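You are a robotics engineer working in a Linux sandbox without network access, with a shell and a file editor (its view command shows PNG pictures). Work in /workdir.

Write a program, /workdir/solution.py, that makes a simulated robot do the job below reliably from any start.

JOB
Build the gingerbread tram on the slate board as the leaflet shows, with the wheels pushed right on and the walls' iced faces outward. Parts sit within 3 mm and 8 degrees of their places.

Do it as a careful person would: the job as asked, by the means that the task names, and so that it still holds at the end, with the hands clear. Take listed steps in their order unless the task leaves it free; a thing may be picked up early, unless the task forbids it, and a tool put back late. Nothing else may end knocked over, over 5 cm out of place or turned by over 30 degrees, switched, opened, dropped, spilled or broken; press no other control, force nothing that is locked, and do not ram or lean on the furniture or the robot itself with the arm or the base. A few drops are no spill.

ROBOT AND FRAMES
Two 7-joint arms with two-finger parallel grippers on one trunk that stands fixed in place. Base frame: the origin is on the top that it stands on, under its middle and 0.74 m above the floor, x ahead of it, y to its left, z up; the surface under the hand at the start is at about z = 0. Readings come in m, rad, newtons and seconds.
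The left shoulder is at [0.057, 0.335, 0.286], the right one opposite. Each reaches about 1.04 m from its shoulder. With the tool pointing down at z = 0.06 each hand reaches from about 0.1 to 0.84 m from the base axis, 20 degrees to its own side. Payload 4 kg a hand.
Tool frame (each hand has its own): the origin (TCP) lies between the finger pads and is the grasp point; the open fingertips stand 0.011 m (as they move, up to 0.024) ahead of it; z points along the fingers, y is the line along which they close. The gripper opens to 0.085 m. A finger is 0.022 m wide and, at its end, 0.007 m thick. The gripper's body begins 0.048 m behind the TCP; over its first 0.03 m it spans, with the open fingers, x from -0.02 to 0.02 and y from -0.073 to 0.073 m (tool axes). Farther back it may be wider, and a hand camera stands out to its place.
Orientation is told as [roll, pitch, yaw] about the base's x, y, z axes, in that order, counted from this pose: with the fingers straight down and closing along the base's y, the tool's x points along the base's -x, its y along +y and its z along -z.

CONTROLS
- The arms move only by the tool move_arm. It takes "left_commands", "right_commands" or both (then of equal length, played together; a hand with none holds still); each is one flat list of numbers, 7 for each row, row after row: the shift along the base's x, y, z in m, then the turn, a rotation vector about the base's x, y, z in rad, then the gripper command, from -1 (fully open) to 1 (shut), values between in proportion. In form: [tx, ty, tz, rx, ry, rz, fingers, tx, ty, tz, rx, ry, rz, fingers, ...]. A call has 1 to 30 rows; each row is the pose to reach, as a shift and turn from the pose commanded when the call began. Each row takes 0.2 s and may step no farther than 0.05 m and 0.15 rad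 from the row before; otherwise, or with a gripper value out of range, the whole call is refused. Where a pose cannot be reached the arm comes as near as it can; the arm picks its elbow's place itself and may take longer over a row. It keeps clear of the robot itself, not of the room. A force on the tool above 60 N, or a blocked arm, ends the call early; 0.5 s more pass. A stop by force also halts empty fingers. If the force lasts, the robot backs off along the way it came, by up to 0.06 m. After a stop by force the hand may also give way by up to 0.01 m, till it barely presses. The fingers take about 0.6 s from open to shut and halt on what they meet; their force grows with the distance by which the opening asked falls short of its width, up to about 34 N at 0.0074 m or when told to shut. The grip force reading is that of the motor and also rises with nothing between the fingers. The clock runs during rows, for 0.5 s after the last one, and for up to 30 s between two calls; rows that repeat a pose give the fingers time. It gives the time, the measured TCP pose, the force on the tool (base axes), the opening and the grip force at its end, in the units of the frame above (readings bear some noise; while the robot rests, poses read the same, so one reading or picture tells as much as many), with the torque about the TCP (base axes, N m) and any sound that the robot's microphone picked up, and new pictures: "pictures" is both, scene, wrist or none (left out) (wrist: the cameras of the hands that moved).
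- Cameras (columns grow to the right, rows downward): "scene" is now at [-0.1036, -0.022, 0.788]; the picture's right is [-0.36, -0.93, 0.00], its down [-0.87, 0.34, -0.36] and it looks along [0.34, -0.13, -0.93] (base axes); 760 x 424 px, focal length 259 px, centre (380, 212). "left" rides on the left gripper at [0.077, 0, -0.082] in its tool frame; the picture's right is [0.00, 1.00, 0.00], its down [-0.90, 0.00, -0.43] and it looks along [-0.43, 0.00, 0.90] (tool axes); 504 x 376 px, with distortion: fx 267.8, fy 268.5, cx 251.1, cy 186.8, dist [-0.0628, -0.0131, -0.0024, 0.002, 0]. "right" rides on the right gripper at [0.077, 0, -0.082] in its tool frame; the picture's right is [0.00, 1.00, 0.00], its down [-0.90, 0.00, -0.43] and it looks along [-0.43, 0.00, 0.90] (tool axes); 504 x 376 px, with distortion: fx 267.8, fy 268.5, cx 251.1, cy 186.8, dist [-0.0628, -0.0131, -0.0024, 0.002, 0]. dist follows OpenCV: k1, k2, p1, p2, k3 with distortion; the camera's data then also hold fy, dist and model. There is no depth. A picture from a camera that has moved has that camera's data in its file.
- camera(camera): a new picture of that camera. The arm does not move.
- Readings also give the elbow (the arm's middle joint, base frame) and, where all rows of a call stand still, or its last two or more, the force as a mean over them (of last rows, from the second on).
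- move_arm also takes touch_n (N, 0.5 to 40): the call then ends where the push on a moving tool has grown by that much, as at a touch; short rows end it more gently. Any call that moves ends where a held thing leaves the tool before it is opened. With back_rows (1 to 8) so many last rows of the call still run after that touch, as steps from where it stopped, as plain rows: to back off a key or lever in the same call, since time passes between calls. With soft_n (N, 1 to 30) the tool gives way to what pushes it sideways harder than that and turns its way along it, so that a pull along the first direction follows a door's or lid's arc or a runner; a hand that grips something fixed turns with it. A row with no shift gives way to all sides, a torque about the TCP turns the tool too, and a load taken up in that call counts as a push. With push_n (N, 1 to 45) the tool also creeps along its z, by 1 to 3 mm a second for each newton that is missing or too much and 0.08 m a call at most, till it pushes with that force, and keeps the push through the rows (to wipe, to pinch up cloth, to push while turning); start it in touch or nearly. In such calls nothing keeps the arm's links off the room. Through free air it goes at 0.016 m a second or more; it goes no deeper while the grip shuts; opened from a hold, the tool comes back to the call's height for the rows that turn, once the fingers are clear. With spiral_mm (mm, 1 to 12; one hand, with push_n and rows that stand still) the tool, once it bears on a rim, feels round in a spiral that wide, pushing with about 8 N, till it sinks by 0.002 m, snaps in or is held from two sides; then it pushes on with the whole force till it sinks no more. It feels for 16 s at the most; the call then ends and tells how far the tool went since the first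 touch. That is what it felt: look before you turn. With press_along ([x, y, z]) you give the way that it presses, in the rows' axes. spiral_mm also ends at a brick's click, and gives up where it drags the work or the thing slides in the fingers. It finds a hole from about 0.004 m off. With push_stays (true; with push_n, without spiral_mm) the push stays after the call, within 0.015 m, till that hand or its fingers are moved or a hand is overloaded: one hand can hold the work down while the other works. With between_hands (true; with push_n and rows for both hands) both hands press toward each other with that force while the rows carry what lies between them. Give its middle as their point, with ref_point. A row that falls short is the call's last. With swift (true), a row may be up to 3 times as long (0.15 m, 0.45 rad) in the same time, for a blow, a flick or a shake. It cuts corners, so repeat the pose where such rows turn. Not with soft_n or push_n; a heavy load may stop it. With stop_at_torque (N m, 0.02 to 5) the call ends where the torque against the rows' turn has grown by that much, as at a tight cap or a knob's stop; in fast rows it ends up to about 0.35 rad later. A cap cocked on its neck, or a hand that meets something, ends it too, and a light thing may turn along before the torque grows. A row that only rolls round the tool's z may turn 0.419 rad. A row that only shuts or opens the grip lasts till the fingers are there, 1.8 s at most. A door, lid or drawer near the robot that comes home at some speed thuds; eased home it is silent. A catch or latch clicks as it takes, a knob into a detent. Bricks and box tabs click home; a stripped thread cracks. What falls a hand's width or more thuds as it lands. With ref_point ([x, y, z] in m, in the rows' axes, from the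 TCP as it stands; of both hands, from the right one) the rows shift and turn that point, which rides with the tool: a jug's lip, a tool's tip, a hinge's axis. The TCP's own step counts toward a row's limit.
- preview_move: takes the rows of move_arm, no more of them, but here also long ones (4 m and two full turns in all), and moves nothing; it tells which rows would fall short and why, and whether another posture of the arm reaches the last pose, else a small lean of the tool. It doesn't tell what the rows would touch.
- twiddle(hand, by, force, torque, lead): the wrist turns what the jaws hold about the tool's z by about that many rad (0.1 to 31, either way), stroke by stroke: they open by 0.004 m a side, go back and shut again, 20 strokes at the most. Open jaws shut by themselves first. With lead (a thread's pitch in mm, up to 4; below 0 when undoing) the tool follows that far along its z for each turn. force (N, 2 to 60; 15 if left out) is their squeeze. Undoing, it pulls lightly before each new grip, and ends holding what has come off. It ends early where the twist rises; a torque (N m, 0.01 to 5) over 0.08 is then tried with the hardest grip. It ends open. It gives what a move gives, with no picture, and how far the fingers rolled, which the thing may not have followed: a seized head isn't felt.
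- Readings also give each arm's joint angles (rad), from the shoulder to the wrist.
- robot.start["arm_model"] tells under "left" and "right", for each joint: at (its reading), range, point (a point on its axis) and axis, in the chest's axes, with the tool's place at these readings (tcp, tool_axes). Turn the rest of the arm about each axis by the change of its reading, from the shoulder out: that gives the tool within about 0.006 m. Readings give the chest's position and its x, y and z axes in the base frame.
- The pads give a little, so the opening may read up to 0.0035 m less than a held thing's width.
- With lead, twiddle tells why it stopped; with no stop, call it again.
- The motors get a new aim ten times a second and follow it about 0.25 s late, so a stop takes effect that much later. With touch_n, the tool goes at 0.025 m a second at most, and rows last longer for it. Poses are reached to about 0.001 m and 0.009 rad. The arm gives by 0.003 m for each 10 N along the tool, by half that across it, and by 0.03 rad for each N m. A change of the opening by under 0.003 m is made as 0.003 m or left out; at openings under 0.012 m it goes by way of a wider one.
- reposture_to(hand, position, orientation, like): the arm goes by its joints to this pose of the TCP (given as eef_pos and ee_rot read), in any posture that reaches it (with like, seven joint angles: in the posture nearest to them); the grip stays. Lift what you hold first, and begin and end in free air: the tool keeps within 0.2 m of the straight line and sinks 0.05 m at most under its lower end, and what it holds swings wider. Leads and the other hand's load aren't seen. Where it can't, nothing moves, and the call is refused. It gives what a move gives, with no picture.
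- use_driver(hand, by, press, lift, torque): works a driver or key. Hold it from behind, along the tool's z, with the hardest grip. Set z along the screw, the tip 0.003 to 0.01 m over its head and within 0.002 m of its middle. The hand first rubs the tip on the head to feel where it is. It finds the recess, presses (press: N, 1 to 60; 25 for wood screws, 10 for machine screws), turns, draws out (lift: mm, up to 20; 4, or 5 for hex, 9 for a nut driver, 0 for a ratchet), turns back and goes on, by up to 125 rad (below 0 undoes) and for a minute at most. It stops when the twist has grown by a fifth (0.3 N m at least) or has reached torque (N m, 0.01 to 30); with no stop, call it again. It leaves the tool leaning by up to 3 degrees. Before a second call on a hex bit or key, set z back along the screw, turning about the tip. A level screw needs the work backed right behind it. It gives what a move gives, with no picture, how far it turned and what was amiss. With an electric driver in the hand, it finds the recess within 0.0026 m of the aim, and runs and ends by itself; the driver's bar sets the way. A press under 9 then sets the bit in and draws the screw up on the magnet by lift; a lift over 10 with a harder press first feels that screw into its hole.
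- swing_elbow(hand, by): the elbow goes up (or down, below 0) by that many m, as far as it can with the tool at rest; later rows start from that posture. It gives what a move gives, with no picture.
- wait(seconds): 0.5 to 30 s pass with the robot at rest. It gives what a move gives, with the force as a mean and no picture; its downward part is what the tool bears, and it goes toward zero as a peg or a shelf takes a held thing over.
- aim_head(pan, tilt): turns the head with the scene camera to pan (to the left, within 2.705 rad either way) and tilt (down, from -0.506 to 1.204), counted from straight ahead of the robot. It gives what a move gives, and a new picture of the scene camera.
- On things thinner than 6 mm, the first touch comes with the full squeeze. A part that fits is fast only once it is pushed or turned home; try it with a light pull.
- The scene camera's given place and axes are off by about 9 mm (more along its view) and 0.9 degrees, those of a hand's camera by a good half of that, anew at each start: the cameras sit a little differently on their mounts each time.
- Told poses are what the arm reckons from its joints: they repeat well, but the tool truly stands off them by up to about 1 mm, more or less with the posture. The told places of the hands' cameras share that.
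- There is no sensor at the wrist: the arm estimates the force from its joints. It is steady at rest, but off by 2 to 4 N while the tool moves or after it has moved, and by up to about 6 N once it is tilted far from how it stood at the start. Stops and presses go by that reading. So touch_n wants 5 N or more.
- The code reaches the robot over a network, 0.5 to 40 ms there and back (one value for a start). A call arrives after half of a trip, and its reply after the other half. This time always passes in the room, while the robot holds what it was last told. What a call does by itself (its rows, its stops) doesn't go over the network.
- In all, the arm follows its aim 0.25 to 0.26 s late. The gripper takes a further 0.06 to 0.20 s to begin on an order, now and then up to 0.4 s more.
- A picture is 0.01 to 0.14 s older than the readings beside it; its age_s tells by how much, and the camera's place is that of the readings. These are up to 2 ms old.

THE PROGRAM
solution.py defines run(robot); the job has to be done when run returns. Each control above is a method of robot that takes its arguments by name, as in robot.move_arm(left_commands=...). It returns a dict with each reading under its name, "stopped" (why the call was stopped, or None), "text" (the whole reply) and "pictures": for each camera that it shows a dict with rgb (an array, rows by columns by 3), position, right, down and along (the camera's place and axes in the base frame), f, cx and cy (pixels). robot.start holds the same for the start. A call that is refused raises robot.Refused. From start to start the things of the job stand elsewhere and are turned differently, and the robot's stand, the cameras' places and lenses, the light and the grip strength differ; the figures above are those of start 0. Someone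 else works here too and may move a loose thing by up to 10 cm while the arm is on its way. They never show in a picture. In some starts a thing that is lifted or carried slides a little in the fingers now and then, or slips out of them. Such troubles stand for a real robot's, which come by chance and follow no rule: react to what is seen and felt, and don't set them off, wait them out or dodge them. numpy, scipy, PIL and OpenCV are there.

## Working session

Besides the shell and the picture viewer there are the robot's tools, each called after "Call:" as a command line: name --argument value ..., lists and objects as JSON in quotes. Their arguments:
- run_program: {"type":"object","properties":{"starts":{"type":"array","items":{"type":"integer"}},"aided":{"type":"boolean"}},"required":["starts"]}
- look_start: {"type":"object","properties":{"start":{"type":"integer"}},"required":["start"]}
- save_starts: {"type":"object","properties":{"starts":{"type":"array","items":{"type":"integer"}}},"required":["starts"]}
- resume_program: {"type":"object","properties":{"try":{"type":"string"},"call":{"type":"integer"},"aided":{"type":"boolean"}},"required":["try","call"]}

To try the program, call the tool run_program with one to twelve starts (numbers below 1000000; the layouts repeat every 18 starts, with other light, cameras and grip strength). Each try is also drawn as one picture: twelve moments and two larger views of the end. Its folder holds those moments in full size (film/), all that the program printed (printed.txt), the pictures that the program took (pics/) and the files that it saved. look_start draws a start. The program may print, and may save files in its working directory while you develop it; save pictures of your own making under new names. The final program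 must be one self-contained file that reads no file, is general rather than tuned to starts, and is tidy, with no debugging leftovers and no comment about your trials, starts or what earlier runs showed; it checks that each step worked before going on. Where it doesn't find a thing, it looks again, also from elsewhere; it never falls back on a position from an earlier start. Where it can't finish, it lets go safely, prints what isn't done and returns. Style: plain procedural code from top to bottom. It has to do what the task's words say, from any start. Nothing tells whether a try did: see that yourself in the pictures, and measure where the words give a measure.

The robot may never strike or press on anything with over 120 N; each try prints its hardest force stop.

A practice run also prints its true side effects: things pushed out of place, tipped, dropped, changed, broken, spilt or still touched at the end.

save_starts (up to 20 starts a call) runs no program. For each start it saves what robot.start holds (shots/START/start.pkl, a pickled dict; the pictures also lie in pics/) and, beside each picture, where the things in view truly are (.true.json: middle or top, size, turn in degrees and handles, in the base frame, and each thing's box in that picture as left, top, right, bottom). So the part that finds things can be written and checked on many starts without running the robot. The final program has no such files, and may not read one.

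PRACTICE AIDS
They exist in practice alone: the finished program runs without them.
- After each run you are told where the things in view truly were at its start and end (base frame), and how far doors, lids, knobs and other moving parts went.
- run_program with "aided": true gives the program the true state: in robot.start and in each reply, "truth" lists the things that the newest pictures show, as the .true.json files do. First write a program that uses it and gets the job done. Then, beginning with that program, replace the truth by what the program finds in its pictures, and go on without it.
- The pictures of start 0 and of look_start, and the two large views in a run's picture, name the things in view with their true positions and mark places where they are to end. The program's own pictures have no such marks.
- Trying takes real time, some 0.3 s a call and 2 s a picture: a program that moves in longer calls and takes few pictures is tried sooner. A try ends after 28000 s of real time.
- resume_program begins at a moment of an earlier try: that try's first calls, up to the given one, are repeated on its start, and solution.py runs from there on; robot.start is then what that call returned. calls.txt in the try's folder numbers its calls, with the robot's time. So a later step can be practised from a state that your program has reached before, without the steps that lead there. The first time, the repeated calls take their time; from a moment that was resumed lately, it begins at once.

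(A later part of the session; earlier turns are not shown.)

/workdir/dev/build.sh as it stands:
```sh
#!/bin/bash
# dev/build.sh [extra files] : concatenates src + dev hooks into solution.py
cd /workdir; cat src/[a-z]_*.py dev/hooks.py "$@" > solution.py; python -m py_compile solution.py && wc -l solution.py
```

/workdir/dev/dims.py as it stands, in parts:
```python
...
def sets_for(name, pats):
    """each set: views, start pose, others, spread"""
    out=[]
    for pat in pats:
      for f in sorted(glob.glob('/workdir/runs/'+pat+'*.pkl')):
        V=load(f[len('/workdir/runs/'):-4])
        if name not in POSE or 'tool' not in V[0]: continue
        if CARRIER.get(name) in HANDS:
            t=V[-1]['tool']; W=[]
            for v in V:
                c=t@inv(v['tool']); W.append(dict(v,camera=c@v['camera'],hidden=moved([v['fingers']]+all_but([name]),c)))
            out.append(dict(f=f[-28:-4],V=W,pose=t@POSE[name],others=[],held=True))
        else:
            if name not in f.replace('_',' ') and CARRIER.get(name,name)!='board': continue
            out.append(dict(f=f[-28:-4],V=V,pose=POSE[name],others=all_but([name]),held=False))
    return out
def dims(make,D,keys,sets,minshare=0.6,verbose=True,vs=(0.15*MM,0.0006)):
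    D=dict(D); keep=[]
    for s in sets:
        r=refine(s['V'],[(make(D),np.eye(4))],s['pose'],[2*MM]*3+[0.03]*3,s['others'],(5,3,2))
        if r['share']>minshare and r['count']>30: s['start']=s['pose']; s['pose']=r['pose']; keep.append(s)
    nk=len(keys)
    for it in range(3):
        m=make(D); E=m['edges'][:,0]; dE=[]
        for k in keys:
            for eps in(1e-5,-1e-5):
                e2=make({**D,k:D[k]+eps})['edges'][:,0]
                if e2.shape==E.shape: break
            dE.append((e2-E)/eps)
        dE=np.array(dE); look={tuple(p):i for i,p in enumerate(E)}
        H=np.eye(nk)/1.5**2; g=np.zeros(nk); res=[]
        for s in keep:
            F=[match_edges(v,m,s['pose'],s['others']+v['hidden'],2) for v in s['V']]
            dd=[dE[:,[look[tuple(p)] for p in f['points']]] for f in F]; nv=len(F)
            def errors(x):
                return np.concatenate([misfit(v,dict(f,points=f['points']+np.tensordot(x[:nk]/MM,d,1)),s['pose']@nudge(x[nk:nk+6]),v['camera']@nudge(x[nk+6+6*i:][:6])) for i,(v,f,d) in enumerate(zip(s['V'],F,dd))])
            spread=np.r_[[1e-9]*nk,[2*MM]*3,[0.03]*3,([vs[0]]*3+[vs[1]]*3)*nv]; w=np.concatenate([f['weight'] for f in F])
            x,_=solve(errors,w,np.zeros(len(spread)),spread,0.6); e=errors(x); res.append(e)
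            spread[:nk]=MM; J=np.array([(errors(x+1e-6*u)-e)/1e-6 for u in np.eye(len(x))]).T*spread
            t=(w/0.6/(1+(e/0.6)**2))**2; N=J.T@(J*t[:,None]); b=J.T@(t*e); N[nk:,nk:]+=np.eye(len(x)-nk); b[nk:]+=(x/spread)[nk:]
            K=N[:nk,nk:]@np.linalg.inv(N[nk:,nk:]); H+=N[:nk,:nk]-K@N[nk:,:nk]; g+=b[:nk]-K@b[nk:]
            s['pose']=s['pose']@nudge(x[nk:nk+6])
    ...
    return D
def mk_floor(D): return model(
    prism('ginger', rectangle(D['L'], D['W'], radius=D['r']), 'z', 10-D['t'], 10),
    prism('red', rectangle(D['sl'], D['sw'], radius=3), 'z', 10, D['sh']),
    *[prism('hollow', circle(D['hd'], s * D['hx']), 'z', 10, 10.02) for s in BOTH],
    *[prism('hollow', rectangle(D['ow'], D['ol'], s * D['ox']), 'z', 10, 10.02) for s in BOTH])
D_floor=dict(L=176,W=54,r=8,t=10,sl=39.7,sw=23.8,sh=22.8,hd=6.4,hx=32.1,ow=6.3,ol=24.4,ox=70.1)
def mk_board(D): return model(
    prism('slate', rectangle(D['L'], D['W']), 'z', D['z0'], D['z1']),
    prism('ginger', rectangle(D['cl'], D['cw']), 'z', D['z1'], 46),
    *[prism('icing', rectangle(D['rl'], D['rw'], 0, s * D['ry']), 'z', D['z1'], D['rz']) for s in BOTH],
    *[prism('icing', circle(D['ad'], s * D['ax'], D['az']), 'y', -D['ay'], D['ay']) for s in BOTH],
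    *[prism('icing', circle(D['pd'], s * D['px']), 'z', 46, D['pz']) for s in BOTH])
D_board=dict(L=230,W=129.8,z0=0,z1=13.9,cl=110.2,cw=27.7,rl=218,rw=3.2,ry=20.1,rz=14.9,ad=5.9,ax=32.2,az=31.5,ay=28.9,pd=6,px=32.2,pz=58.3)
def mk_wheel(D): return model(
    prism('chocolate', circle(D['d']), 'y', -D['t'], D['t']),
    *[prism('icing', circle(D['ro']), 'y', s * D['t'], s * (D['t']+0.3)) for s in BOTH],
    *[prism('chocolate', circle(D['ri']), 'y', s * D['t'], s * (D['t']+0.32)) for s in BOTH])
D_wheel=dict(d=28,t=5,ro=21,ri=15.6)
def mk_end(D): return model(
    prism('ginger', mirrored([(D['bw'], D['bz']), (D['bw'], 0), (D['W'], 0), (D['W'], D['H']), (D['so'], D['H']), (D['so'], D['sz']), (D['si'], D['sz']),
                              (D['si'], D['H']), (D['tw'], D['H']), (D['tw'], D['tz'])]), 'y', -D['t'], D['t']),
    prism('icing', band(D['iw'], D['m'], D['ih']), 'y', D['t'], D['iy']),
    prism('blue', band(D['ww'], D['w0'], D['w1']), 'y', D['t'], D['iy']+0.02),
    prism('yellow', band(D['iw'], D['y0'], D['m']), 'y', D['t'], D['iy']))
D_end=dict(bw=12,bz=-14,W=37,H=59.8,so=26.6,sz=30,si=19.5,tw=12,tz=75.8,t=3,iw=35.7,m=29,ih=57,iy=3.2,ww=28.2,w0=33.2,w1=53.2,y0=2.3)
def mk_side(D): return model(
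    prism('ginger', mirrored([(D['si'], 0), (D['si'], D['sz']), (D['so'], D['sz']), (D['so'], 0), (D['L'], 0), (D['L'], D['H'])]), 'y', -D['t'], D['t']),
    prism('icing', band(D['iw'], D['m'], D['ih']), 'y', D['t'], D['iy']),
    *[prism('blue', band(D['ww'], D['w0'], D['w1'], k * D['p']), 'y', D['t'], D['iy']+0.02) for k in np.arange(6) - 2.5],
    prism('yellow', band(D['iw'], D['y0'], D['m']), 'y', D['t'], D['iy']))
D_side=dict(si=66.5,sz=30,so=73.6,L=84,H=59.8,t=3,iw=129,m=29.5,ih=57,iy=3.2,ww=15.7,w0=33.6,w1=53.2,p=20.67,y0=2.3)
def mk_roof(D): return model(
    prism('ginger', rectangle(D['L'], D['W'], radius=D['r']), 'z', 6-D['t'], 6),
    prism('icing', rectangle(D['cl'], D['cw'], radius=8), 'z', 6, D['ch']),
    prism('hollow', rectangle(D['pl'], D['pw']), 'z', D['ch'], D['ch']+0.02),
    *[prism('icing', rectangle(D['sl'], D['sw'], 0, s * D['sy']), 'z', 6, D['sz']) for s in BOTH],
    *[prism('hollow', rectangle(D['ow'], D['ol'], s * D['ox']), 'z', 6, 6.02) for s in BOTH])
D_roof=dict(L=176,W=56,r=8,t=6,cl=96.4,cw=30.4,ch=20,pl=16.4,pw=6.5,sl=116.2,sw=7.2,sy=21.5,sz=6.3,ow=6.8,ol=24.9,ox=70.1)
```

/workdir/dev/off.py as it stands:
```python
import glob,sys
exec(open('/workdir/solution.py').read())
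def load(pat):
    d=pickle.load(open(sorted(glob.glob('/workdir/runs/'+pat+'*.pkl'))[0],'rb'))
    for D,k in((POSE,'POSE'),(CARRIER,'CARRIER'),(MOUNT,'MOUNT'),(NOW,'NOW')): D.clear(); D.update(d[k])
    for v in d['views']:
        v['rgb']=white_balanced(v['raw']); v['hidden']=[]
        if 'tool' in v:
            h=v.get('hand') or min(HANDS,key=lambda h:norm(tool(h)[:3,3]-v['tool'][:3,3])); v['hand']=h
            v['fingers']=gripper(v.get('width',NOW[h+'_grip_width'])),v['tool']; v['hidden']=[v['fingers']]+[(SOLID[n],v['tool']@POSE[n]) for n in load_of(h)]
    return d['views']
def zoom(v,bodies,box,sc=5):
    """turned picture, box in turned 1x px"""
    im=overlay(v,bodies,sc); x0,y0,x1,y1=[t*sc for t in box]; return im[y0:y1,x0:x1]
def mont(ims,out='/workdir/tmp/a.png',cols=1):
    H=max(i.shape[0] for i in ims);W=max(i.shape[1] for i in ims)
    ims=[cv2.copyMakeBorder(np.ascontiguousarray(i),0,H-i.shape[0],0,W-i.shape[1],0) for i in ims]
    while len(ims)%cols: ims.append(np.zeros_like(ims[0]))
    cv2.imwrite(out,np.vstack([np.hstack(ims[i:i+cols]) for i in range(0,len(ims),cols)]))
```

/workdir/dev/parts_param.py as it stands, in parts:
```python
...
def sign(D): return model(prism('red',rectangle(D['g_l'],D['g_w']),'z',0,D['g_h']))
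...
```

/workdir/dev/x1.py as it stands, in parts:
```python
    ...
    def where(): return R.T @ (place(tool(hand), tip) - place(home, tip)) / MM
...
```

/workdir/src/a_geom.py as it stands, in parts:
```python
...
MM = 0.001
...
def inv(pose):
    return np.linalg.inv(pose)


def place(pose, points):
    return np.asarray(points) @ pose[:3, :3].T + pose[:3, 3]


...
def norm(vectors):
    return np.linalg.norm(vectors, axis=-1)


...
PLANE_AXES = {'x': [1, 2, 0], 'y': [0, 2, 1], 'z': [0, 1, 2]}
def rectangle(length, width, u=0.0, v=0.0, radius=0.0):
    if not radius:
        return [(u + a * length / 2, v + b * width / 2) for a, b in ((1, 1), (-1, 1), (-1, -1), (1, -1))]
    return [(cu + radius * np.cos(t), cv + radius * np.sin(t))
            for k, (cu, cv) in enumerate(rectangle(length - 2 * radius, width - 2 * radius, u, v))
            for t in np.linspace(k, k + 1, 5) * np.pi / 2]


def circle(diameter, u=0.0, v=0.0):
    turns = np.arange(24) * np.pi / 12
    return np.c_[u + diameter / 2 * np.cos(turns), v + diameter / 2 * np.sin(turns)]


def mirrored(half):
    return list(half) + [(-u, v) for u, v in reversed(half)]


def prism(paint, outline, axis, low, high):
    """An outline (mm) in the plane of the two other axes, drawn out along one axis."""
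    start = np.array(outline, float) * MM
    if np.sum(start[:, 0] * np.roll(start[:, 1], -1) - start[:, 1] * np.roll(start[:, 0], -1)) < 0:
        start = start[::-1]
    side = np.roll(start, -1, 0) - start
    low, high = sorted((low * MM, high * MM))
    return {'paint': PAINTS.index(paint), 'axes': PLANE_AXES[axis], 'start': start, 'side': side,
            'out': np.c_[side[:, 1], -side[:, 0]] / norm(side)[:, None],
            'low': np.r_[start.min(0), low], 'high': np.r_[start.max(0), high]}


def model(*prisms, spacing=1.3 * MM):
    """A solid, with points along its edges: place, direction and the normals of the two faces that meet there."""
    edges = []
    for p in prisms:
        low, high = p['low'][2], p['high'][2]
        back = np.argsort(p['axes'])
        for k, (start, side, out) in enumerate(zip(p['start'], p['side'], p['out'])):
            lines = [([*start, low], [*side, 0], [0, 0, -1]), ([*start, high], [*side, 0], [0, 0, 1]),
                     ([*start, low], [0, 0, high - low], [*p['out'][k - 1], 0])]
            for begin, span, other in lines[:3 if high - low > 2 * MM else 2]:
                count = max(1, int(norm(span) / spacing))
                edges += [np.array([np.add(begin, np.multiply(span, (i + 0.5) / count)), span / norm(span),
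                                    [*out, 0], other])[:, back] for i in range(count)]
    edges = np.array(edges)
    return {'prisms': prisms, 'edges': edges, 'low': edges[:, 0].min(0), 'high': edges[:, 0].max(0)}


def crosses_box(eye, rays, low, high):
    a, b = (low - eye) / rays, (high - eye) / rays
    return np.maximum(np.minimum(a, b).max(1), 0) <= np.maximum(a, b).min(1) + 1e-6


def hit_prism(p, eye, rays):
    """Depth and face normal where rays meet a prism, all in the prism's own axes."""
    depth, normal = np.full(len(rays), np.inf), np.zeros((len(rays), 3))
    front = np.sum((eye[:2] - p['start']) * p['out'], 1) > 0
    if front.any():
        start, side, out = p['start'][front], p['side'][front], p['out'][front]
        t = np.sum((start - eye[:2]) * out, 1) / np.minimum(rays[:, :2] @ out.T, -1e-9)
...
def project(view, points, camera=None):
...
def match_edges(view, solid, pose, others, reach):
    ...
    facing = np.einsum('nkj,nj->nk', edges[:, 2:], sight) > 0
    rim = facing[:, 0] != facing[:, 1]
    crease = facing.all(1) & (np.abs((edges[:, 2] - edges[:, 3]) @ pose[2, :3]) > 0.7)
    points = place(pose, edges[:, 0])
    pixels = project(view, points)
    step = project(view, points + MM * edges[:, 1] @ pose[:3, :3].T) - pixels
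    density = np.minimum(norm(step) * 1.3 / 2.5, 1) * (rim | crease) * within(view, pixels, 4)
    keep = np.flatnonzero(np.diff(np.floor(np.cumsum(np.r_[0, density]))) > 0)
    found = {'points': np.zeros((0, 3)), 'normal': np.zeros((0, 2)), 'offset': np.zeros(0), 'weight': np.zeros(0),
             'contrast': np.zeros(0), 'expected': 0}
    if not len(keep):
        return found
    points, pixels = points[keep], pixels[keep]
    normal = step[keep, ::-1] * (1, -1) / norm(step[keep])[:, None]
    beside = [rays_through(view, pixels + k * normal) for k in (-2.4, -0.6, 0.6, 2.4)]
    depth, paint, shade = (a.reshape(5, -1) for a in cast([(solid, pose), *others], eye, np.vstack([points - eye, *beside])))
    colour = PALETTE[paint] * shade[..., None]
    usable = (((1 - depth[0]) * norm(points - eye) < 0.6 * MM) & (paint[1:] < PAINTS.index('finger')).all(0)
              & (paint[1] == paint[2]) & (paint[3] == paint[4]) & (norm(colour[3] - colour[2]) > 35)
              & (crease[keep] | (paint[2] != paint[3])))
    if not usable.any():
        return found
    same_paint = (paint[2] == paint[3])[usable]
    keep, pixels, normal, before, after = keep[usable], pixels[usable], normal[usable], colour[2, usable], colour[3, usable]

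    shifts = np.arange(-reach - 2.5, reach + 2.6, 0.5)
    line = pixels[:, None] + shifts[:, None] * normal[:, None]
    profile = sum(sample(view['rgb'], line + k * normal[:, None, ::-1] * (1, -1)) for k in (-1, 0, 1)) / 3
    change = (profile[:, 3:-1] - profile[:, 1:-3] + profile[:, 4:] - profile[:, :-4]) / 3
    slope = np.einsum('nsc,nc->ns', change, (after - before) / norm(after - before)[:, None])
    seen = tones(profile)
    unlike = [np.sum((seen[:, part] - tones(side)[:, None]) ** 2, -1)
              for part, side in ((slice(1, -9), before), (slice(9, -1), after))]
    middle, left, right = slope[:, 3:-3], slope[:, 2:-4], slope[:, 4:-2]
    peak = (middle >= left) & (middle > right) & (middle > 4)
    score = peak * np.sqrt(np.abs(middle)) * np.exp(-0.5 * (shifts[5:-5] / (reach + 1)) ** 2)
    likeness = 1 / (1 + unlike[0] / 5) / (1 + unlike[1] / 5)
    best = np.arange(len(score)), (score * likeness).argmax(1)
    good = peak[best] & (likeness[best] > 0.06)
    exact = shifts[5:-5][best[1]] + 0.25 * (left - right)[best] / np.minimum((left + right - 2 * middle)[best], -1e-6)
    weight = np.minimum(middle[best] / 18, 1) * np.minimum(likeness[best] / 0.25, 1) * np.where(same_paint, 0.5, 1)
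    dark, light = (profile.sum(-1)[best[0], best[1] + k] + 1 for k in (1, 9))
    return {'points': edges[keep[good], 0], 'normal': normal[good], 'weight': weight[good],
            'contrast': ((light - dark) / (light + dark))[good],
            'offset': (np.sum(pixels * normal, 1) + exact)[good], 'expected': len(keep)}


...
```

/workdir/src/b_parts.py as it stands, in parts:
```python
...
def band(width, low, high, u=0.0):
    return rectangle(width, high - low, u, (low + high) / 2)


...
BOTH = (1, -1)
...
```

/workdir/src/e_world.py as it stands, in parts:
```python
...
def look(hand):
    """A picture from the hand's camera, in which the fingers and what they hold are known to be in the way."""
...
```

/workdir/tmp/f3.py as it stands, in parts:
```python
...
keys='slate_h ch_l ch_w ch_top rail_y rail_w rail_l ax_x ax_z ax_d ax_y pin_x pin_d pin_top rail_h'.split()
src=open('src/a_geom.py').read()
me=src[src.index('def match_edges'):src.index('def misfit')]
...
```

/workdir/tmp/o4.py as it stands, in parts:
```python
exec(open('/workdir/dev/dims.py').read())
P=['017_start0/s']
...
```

Call:
resume_program --try "017_start0" --call 172

```text
start 0: the program ran to its end; ended at 472 s after 56 calls; force stops 0; side effects: tram floor is still touched; picture: runs/018_start0/film.png
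truly, at the start (base frame, m): slate board middle [0.375, -0.054, 0.03], turned -84.0 degrees; chocolate wheel middle [0.173, 0.218, 0.02], turned -123.0 degrees; chocolate wheel middle [0.215, 0.191, 0.02], turned -123.0 degrees; chocolate wheel middle [0.135, 0.16, 0.02], turned -123.0 degrees; chocolate wheel middle [0.177, 0.132, 0.02], turned -123.0 degrees; gingerbread floor middle [0.234, -0.25, 0.012], turned -170.0 degrees; gingerbread end wall middle [0.393, 0.294, 0.053], turned -87.0 degrees; gingerbread end wall middle [0.399, 0.174, 0.053], turned -87.0 degrees; gingerbread side wall middle [0.481, -0.315, 0.036], turned -107.0 degrees; gingerbread side wall middle [0.53, -0.33, 0.036], turned -107.0 degrees; gingerbread roof middle [0.384, -0.282, 0.01], turned -88.0 degrees; marzipan sign middle [0.468, 0.118, 0.009], turned 36.0 degrees; marzipan sign middle [0.231, -0.061, 0.009], turned -65.0 degrees; chocolate pantograph middle [0.316, 0.2, 0.033], turned -107.0 degrees; biscuit holder middle [0.396, 0.234, 0.011], turned -87.0 degrees; biscuit holder middle [0.316, 0.2, 0.01], turned -107.0 degrees
truly, at the end (base frame, m): slate board middle [0.374, -0.052, 0.03], turned -84.0 degrees; chocolate wheel middle [0.351, -0.023, 0.03], turned 96.0 degrees; chocolate wheel middle [0.358, -0.086, 0.03], turned 96.0 degrees; gingerbread floor middle [0.374, -0.053, 0.078], turned 96.0 degrees; gingerbread end wall middle [0.393, 0.294, 0.053], turned -87.0 degrees; gingerbread end wall middle [0.399, 0.174, 0.053], turned -87.0 degrees; gingerbread side wall middle [0.481, -0.315, 0.036], turned -107.0 degrees; gingerbread side wall middle [0.53, -0.33, 0.036], turned -107.0 degrees; gingerbread roof middle [0.384, -0.282, 0.01], turned -88.0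 degrees; marzipan sign middle [0.468, 0.118, 0.009], turned 36.0 degrees; marzipan sign middle [0.231, -0.061, 0.009], turned -65.0 degrees; chocolate pantograph middle [0.316, 0.2, 0.033], turned -107.0 degrees; biscuit holder middle [0.316, 0.2, 0.01], turned -107.0 degrees; leaflet middle [0.666, 0.046, 0.133], turned -97.0 degrees; biscuit holder middle [0.396, 0.234, 0.011], turned -87.0 degrees; biscuit holder middle [0.505, -0.323, 0.01], turned -107.0 degrees
  spiral [-0.72  0.06 -1.37] [3.1, 0.9, 0.4] 7.9s stopped in row 2 (left hand): it sank and bears again, or is held from two sides; the commanded pose is now the measured one | clock: 380.0
[23 382/174] held floor [  0.39   0.13   0.11  -2.15 -13.8   -0.65] 0.890 438 [0.11 0.06 0.05 3.31 2.55 1.33]
[23 382/174]    board [-0.73 -0.65 -0.27 -4.54  0.17 -0.18]
[26 386/176] lined 3 [-0.12 -0.28  0.09] [-0.12 -0.36  0.09  2.38  0.06  1.16] [1.5, 3.3, 0.4]
[27 388/177] off (0.7, 0, 0) start [ 0.44  0.15 14.91] end [-0.76 -0.06  9.51] [0.3, 4.2, 1.7]
[28 402/185]    spiral [-0.78 -0.07  3.46] [0.2, 1.4, 2.2] 13.5s stopped in row 2 (left hand): it sank and bears again, or is held from two sides; the commanded pose is now the measured one | clock: 401.9
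[30 404/186] held floor [  0.72   0.37   0.64  -7.96 -12.12  -1.89] 0.831 399 [0.1  0.06 0.05 3.46 2.22 1.18]
[30 404/186]    board [-0.69 -0.65 -0.01 -3.6   0.47  0.69]
[35 409/189] lined 5 [-0.21 -0.27 -0.31] [-0.27 -0.47 -0.31  5.57 -1.64  5.12] [0.3, 0.6, 0.4]
[36 412/190] off (-0.7, 0, 0) start [-0.94  0.24 15.31] end [-1.51  0.02  8.61] [2.0, 1.4, 1.6]
[37 424/197]    spiral [-1.05 -0.31  1.7 ] [3.0, -0.3, -2.2] 11.6s stopped in row 2 (left hand): it sank and bears again, or is held from two sides; the commanded pose is now the measured one | clock: 423.9
[39 426/199] held floor [  0.8    0.24   0.89  -4.1  -27.19   0.27] 0.833 405 [0.11 0.06 0.05 3.44 2.4  1.28]
[39 426/199]    board [-0.78 -0.99 -0.29 -4.77  0.28  1.38]
[42 429/201] lined 3 [ 0.04 -0.25 -2.11] [-0.09 -0.45 -2.11  5.78 -3.61 -4.89] [2.2, 1.1, 0.4]
[43 432/202] off (2, 1, 0) start [ 1.75  0.98 17.11] end [ 2.49  1.12 10.31] [1.6, 1.7, 3.9]
[44 449/213]    spiral [-0.76 -0.15  3.52] [0.6, 3.5, 4.9] 17.1s None | clock: 449.3
[46 451/214] held floor [ 0.09  0.17  2.43  3.18 -4.59 -2.71] 0.981 472 [0.11 0.05 0.05 2.58 2.44 1.32]
[46 451/215]    board [-1.23 -1.29 -0.3  -4.34 -0.07  4.3 ]
[52 458/218] lined 5 [-0.81 -0.58  2.2 ] [ -0.99  -0.68   1.6    0.61  -2.13 -11.81] [1.3, 1.5, 1.3]
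[53 461/219] off (-1, -2, 0) start [-1.58 -1.02 13.4 ] end [-1.55 -0.7   7.61] [1.2, 1.2, 3.0]
[54 469/224]    spiral [-1.29 -0.31 -3.48] [2.3, 1.3, 2.5] 8.7s stopped in row 2 (left hand): it sank and bears again, or is held from two sides; the commanded pose is now the measured one | clock: 469.4
[56 472/226] held floor [  0.39  -0.17   2.49 -10.86  -3.57  -3.75] 0.868 422 [0.1  0.06 0.05 3.24 2.25 1.18]
[56 472/226]    board [-1.48 -1.56 -0.34 -3.28 -0.22  4.31]
```

```bash
cd /workdir && head -24 runs/018_start0/printed.txt | cut -c1-250
```

```text
[1 337/150] held floor [-0.22  0.03 -0.41  0.3  -0.5   1.49] 0.929 459 [0.11 0.05 0.05 2.43 2.52 1.31]
[2 338/150] lined 1 [-0.04 -0.18  0.49] [ 0.    0.03  0.49 -5.78  1.23 -4.73] [1.7, 0.1, 0.5]
[3 341/151] off (0, 0, 0) start [-0.18  0.06 14.51] end [-0.04  0.46 10.01] [1.1, 0.5, 2.2]
[4 347/155]    spiral [-0.29  0.44 -0.6 ] [1.5, 1.7, 1.8] 6.6s stopped in row 2 (left hand): it sank and bears again, or is held from two sides; the commanded pose is now the measured one | clock: 347.4
[6 349/156] held floor [ 0.53  0.06  0.35 -1.87 -2.84  0.95] 0.935 457 [0.11 0.05 0.05 2.7  2.49 1.3 ]
[6 349/157]    board [-0.31 -0.17 -0.23 -5.84  0.53  1.02]
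[9 353/158] lined 3 [-0.27  0.01 -0.01] [-0.2   0.01 -0.01  0.19  1.85 -3.81] [1.6, 2.5, -0.5]
[10 356/160] off (0, 0.7, 0) start [ 0.04  0.96 15.01] end [-0.74  0.35  9.81] [0.8, 2.8, 1.0]
[11 360/162]    spiral [-0.59  0.51 -1.07] [1.6, 1.8, 1.3] 4.9s stopped in row 2 (left hand): it sank and bears again, or is held from two sides; the commanded pose is now the measured one | clock: 360.4
[13 362/164] held floor [ 0.59  0.02  0.39  0.61 -5.69  0.69] 0.933 456 [0.11 0.05 0.05 2.65 2.48 1.31]
[13 362/164]    board [-0.44 -0.36 -0.26 -5.43 -1.3   0.28]
[19 370/167] lined 5 [-0.01  0.41 -0.  ] [-0.09  0.36 -0.11 -1.4  -2.33  2.22] [1.3, 1.9, 0.5]
[20 372/168] off (0, -0.7, 0) start [ 0.31 -0.73 15.1 ] end [-0.93 -0.08  9.81] [0.9, 2.8, 2.4]
[21 380/173]    spiral [-0.72  0.06 -1.37] [3.1, 0.9, 0.4] 7.9s stopped in row 2 (left hand): it sank and bears again, or is held from two sides; the commanded pose is now the measured one | clock: 380.0
[23 382/174] held floor [  0.39   0.13   0.11  -2.15 -13.8   -0.65] 0.890 438 [0.11 0.06 0.05 3.31 2.55 1.33]
[23 382/174]    board [-0.73 -0.65 -0.27 -4.54  0.17 -0.18]
[26 386/176] lined 3 [-0.12 -0.28  0.09] [-0.12 -0.36  0.09  2.38  0.06  1.16] [1.5, 3.3, 0.4]
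[27 388/177] off (0.7, 0, 0) start [ 0.44  0.15 14.91] end [-0.76 -0.06  9.51] [0.3, 4.2, 1.7]
[28 402/185]    spiral [-0.78 -0.07  3.46] [0.2, 1.4, 2.2] 13.5s stopped in row 2 (left hand): it sank and bears again, or is held from two sides; the commanded pose is now the measured one | clock: 401.9
[30 404/186] held floor [  0.72   0.37   0.64  -7.96 -12.12  -1.89] 0.831 399 [0.1  0.06 0.05 3.46 2.22 1.18]
[30 404/186]    board [-0.69 -0.65 -0.01 -3.6   0.47  0.69]
[35 409/189] lined 5 [-0.21 -0.27 -0.31] [-0.27 -0.47 -0.31  5.57 -1.64  5.12] [0.3, 0.6, 0.4]
[36 412/190] off (-0.7, 0, 0) start [-0.94  0.24 15.31] end [-1.51  0.02  8.61] [2.0, 1.4, 1.6]
[37 424/197]    spiral [-1.05 -0.31  1.7 ] [3.0, -0.3, -2.2] 11.6s stopped in row 2 (left hand): it sank and bears again, or is held from two sides; the commanded pose is now the measured one | clock: 423.9
```

```bash
cd /workdir && cp -r src tmp/src_v1
python - <<'E'
import re
s=open('src/a_geom.py').read()
s=s.replace('''def prism(paint, outline, axis, low, high):
    """An outline (mm) in the plane of the two other axes, drawn out along one axis."""''','''def prism(paint, outline, axis, low, high, blunt=0.0):
    """An outline (mm) in the plane of the two other axes, drawn out along one axis; blunt is the edges' radius."""''')
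s=s.replace("""'axes': PLANE_AXES[axis], 'start': start, 'side': side,
""","""'axes': PLANE_AXES[axis], 'start': start, 'side': side, 'blunt': blunt * MM,
""")
s=s.replace("""    edges = []
    for p in prisms:""","""    edges, blunt = [], []
    for p in prisms:""")
s=s.replace("""for i in range(count)]
    edges = np.array(edges)
    return {'prisms': prisms, 'edges': edges, 'low': edges[:, 0].min(0), 'high': edges[:, 0].max(0)}
""","""for i in range(count)]
                blunt += [p['blunt']] * count
    edges = np.array(edges)
    return {'prisms': prisms, 'edges': edges, 'blunt': np.array(blunt),
            'low': edges[:, 0].min(0), 'high': edges[:, 0].max(0)}


def seen_points(solid, chosen, eye):
    \"\"\"Where the chosen edge points appear to be from the eye, as the edges are rounded.\"\"\"
    point, along, first, second = solid['edges'][chosen].transpose(1, 0, 2)
    rim = np.sum(first * (eye - point), 1) * np.sum(second * (eye - point), 1) < 0
    outward = np.where(rim[:, None], np.cross(along, eye - point), first + second)
    outward *= (np.sign(np.sum(outward * (first + second), 1)) / norm(outward))[:, None]
    corner = (first + second) / (1 + np.sum(first * second, 1, keepdims=True))
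    return point + solid['blunt'][chosen, None] * (outward - corner)
""")
s=s.replace("""    found = {'points': np.zeros((0, 3)), 'normal': np.zeros((0, 2)), 'offset': np.zeros(0), 'weight': np.zeros(0),
             'contrast': np.zeros(0), 'expected': 0}""","""    found = {'chosen': keep[:0], 'points': np.zeros((0, 3)), 'normal': np.zeros((0, 2)), 'offset': np.zeros(0),
             'weight': np.zeros(0), 'expected': 0}""")
s=s.replace("""    keep, pixels, normal, before, after = keep[usable], pixels[usable], normal[usable], colour[2, usable], colour[3, usable]
""","""    keep, normal, before, after = keep[usable], normal[usable], colour[2, usable], colour[3, usable]
    points = seen_points(solid, keep, place(inv(pose), eye))
    pixels = project(view, place(pose, points))
""")
s=s.replace("""    dark, light = (profile.sum(-1)[best[0], best[1] + k] + 1 for k in (1, 9))
    return {'points': edges[keep[good], 0], 'normal': normal[good], 'weight': weight[good],
            'contrast': ((light - dark) / (light + dark))[good],
""","""    return {'chosen': keep[good], 'points': points[good], 'normal': normal[good], 'weight': weight[good],
""")
open('src/a_geom.py','w').write(s)

s=open('dev/dims.py').read()
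a=s.index("        m=make(D); E=m['edges']"); b=s.index("        H=np.eye(nk)")
s=s[:a]+'''        m=make(D); M2=[]
        for k in keys:
            for eps in(1e-5,-1e-5):
                m2=make({**D,k:D[k]+eps})
                if m2['edges'].shape==m['edges'].shape: break
            M2.append((m2,eps))
'''+s[b:]
s=s.replace("dd=[dE[:,[look[tuple(p)] for p in f['points']]] for f in F]; nv=len(F)","dd=[np.array([(seen_points(m2,f['chosen'],place(inv(s['pose']),v['camera'][:3,3]))-f['points'])/eps for m2,eps in M2]) for v,f in zip(s['V'],F)]; nv=len(F)")
s=s.replace("t=V[-1]['tool']; W=[]","t=V[-1]['tool']; W=[]; tc=V[-1]['camera']").replace("c=t@inv(v['tool'])","c=tc@inv(v['camera'])")
a=s.index("def mk_floor")
s=s[:a]+'''def mk_floor(D): return model(
    prism('ginger', rectangle(D['L'], D['W'], radius=D['r']), 'z', 10-D['t'], 10, D['b']),
    prism('red', rectangle(D['sl'], D['sw'], radius=3), 'z', 10, D['sh'], D['sb']),
    *[prism('hollow', circle(D['hd'], s * D['hx']), 'z', 10, 10.02) for s in BOTH],
    *[prism('hollow', rectangle(D['ow'], D['ol'], s * D['ox']), 'z', 10, 10.02) for s in BOTH])
D_floor=dict(L=176,W=54,r=8,t=10,b=0.5,sl=40,sw=24,sh=24,sb=2.5,hd=6.4,hx=32,ow=6.3,ol=24.4,ox=70)
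def mk_board(D): return model(
    prism('slate', rectangle(D['L'], D['W']), 'z', D['z0'], D['z1'], D['b']),
    prism('ginger', rectangle(D['cl'], D['cw']), 'z', D['z1']-2, 46, D['cb']),
    *[prism('icing', rectangle(D['rl'], D['rw'], 0, s * D['ry']), 'z', D['z1'], D['rz']) for s in BOTH],
    *[prism('icing', circle(D['ad'], s * D['ax'], D['az']), 'y', -D['ay'], D['ay'], D['ab']) for s in BOTH],
    *[prism('icing', circle(D['pd'], s * D['px']), 'z', 45, D['pz'], D['ab']) for s in BOTH])
D_board=dict(L=230,W=130,z0=0,z1=14,b=0.5,cl=110,cw=28,cb=0.5,rl=218,rw=3,ry=20,rz=15,ad=6,ax=32,az=31.5,ay=29,ab=1,pd=6,px=32,pz=59)
def mk_wheel(D): return model(
    prism('chocolate', circle(D['d']), 'y', -D['t'], D['t'], D['b']),
    *[prism('icing', circle(D['ro']), 'y', s * D['t'], s * (D['t']+0.3)) for s in BOTH],
    *[prism('chocolate', circle(D['ri']), 'y', s * D['t'], s * (D['t']+0.32)) for s in BOTH])
D_wheel=dict(d=28,t=5,b=0.3,ro=21,ri=16)
def mk_end(D): return model(
    prism('ginger', mirrored([(D['bw'], D['bz']), (D['bw'], 0), (D['W'], 0), (D['W'], D['H']), (D['so'], D['H']), (D['so'], D['sz']), (D['si'], D['sz']),
                              (D['si'], D['H']), (D['tw'], D['H']), (D['tw'], D['tz'])]), 'y', -D['t'], D['t'], D['b']),
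    prism('icing', band(D['iw'], D['m'], D['ih']), 'y', D['t'], D['iy']),
    prism('blue', band(D['ww'], D['w0'], D['w1']), 'y', D['t'], D['iy']+0.02),
    prism('yellow', band(D['iw'], D['y0'], D['m']), 'y', D['t'], D['iy']))
D_end=dict(bw=12,bz=-14,W=37,H=60,so=26.6,sz=30,si=19.5,tw=12,tz=76,t=3,b=0.2,iw=35.7,m=29,ih=57,iy=3.2,ww=28.2,w0=33.2,w1=53.2,y0=2.3)
def mk_side(D): return model(
    prism('ginger', mirrored([(D['si'], 0), (D['si'], D['sz']), (D['so'], D['sz']), (D['so'], 0), (D['L'], 0), (D['L'], D['H'])]), 'y', -D['t'], D['t'], D['b']),
    prism('icing', band(D['iw'], D['m'], D['ih']), 'y', D['t'], D['iy']),
    *[prism('blue', band(D['ww'], D['w0'], D['w1'], k * D['p']), 'y', D['t'], D['iy']+0.02) for k in np.arange(6) - 2.5],
    prism('yellow', band(D['iw'], D['y0'], D['m']), 'y', D['t'], D['iy']))
D_side=dict(si=66.5,sz=30,so=73.6,L=84,H=60,t=3,b=0.2,iw=129,m=29.5,ih=57,iy=3.2,ww=15.7,w0=33.6,w1=53.2,p=20.67,y0=2.3)
def mk_roof(D): return model(
    prism('ginger', rectangle(D['L'], D['W'], radius=D['r']), 'z', 6-D['t'], 6, D['b']),
    prism('icing', rectangle(D['cl'], D['cw'], radius=8), 'z', 5, D['ch'], D['cb']),
    prism('hollow', rectangle(D['pl'], D['pw']), 'z', D['ch'], D['ch']+0.02),
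    *[prism('icing', rectangle(D['sl'], D['sw'], 0, s * D['sy']), 'z', 6, D['sz']) for s in BOTH],
    *[prism('hollow', rectangle(D['ow'], D['ol'], s * D['ox']), 'z', 6, 6.02) for s in BOTH])
D_roof=dict(L=176,W=56,r=8,t=6,b=0.3,cl=96.4,cw=30.4,ch=20,cb=0.3,pl=16.4,pw=6.5,sl=116.2,sw=7.2,sy=21.5,sz=6.3,ow=6.8,ol=24.9,ox=70.1)
def mk_sign(D): return model(prism('red', rectangle(D['L'], D['W']), 'z', 0, D['H'], D['b']))
D_sign=dict(L=34,W=15,H=18,b=1)
def mk_panto(D): return model(
    prism('chocolate', mirrored([(D['tw'], D['tz']), (D['tw'], 0), (D['a'], 0), (D['W'], D['m']), (D['c'], D['H'])]), 'y', -D['t'], D['t'], D['b']),
    *[prism('icing', [(D['dw'], D['m']), (0, D['m']+D['dh']), (-D['dw'], D['m']), (0, D['m']-D['dh'])], 'y', s * D['t'], s * (D['t']+0.2)) for s in BOTH])
D_panto=dict(tw=8,tz=-13,a=10.5,W=25,m=19,c=9,H=38,t=2.9,b=0.2,dw=14.8,dh=12.4)
'''
open('dev/dims.py','w').write(s)
E
dev/build.sh; cat > tmp/f5.py <<'E'
exec(open('/workdir/dev/dims.py').read())
dims(mk_floor,D_floor,list(D_floor),sets_for('floor',['017_start0/s1[4-9]','017_start0/s2[01]']))
dims(mk_board,D_board,list(D_board),sets_for('board',['017_start0/s0*ce','017_start0/s1[0-5]*ce','017_start0/s0*ck']),verbose=False)
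dims(mk_end,D_end,list(D_end),sets_for('end wall 1',['017_start0/s1[67]','017_start0/s2[35]'])+sets_for('end wall 2',['017_start0/s196','017_start0/s2[035]']),verbose=False)
dims(mk_wheel,D_wheel,list(D_wheel),sum([sets_for('wheel %d'%k,['017_start0/s*wheel_%d_p'%k]) for k in (1,2,3,4)],[]),verbose=False)
E
python tmp/f5.py
```

```text
958 solution.py
8 sets; median 0.147 L=175.51(0.27) W=54.01(0.11) r=8.08(0.14) t=10.20(0.09) b=0.07(0.14) sl=39.68(0.12) sw=23.94(0.13) sh=24.31(0.17) sb=3.06(0.20) hd=6.42(0.10) hx=31.88(0.09) ow=6.29(0.04) ol=24.37(0.10) ox=69.84(0.11)
    7_start0/s142_floor_pick False [-0.11  0.22  0.46  4.32 -1.18  0.46] z 2.04
    _start0/s154_floor_place True [ -0.09  -0.36   0.34 -15.91  -2.03  -1.46] z 64.39
    _start0/s161_floor_check False [ 0.19 -0.77  2.12  7.17 -0.94  1.07] z 48.04
    t0/s179_end_wall_1_place False [ 0.85  0.09  1.09 -0.68 -1.71 -0.52] z 48.07
    t0/s189_end_wall_1_check False [ 1.26  0.05  1.94 -0.87 -4.9   2.1 ] z 48.16
    rt0/s196_end_wall_2_pick False [-0.8  -0.5  -0.76 10.19 -0.23 11.65] z 45.47
    t0/s208_end_wall_2_place False [-0.35  0.02  1.31  1.4  -9.6  -0.36] z 48.01
    t0/s214_end_wall_2_check False [-1.08  0.18  1.62  4.27  3.1  -2.97] z 48.21
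7 sets; median 0.170 L=230.20(0.21) W=130.15(0.12) z0=-0.52(0.18) z1=14.63(0.16) b=3.38(0.12) cl=109.61(0.29) cw=28.26(0.32) cb=1.44(0.54) rl=216.01(0.25) rw=3.05(0.02) ry=19.96(0.03) rz=14.77(0.16) ad=5.91(0.05) ax=32.00(0.04) az=31.12(0.19) ay=28.41(0.11) ab=0.49(0.23) pd=6.20(0.07) px=31.94(0.05) pz=58.11(0.20)
9 sets; median 0.172 bw=11.93(0.08) bz=-14.26(0.16) W=36.89(0.08) H=60.61(0.22) so=26.54(0.07) sz=29.81(0.20) si=19.50(0.05) tw=11.93(0.04) tz=76.86(0.24) t=3.01(0.03) b=0.67(0.15) iw=35.19(0.08) m=29.99(0.16) ih=57.80(0.21) iy=3.02(0.04) ww=28.10(0.08) w0=33.55(0.17) w1=54.12(0.20) y0=2.62(0.16)
8 sets; median 0.195 d=27.82(0.11) t=5.51(0.06) b=1.35(0.19) ro=20.93(0.08) ri=16.40(0.07)
```

```bash
cd /workdir && cat > tmp/z2.py <<'E'
exec(open('/workdir/dev/off.py').read())
V=load('017_start0/s051'); 
ims=[cv2.resize(V[0]['raw'][::-1,::-1,::-1][60:300,60:504],None,fx=2.2,fy=2.2,interpolation=cv2.INTER_CUBIC), cv2.resize(V[2]['raw'][::-1,::-1,::-1][20:260,30:474],None,fx=2.2,fy=2.2,interpolation=cv2.INTER_CUBIC)]
for k in (5,6):
    im=cv2.imread('/workdir/runs/004_start15/v_board_0%d.png'%k)[::-1,::-1]; ims.append(cv2.resize(im[80:320,30:474],None,fx=2.2,fy=2.2,interpolation=cv2.INTER_CUBIC))
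mont(ims,cols=2)
E
python tmp/z2.py
```

```text
(no output)
```

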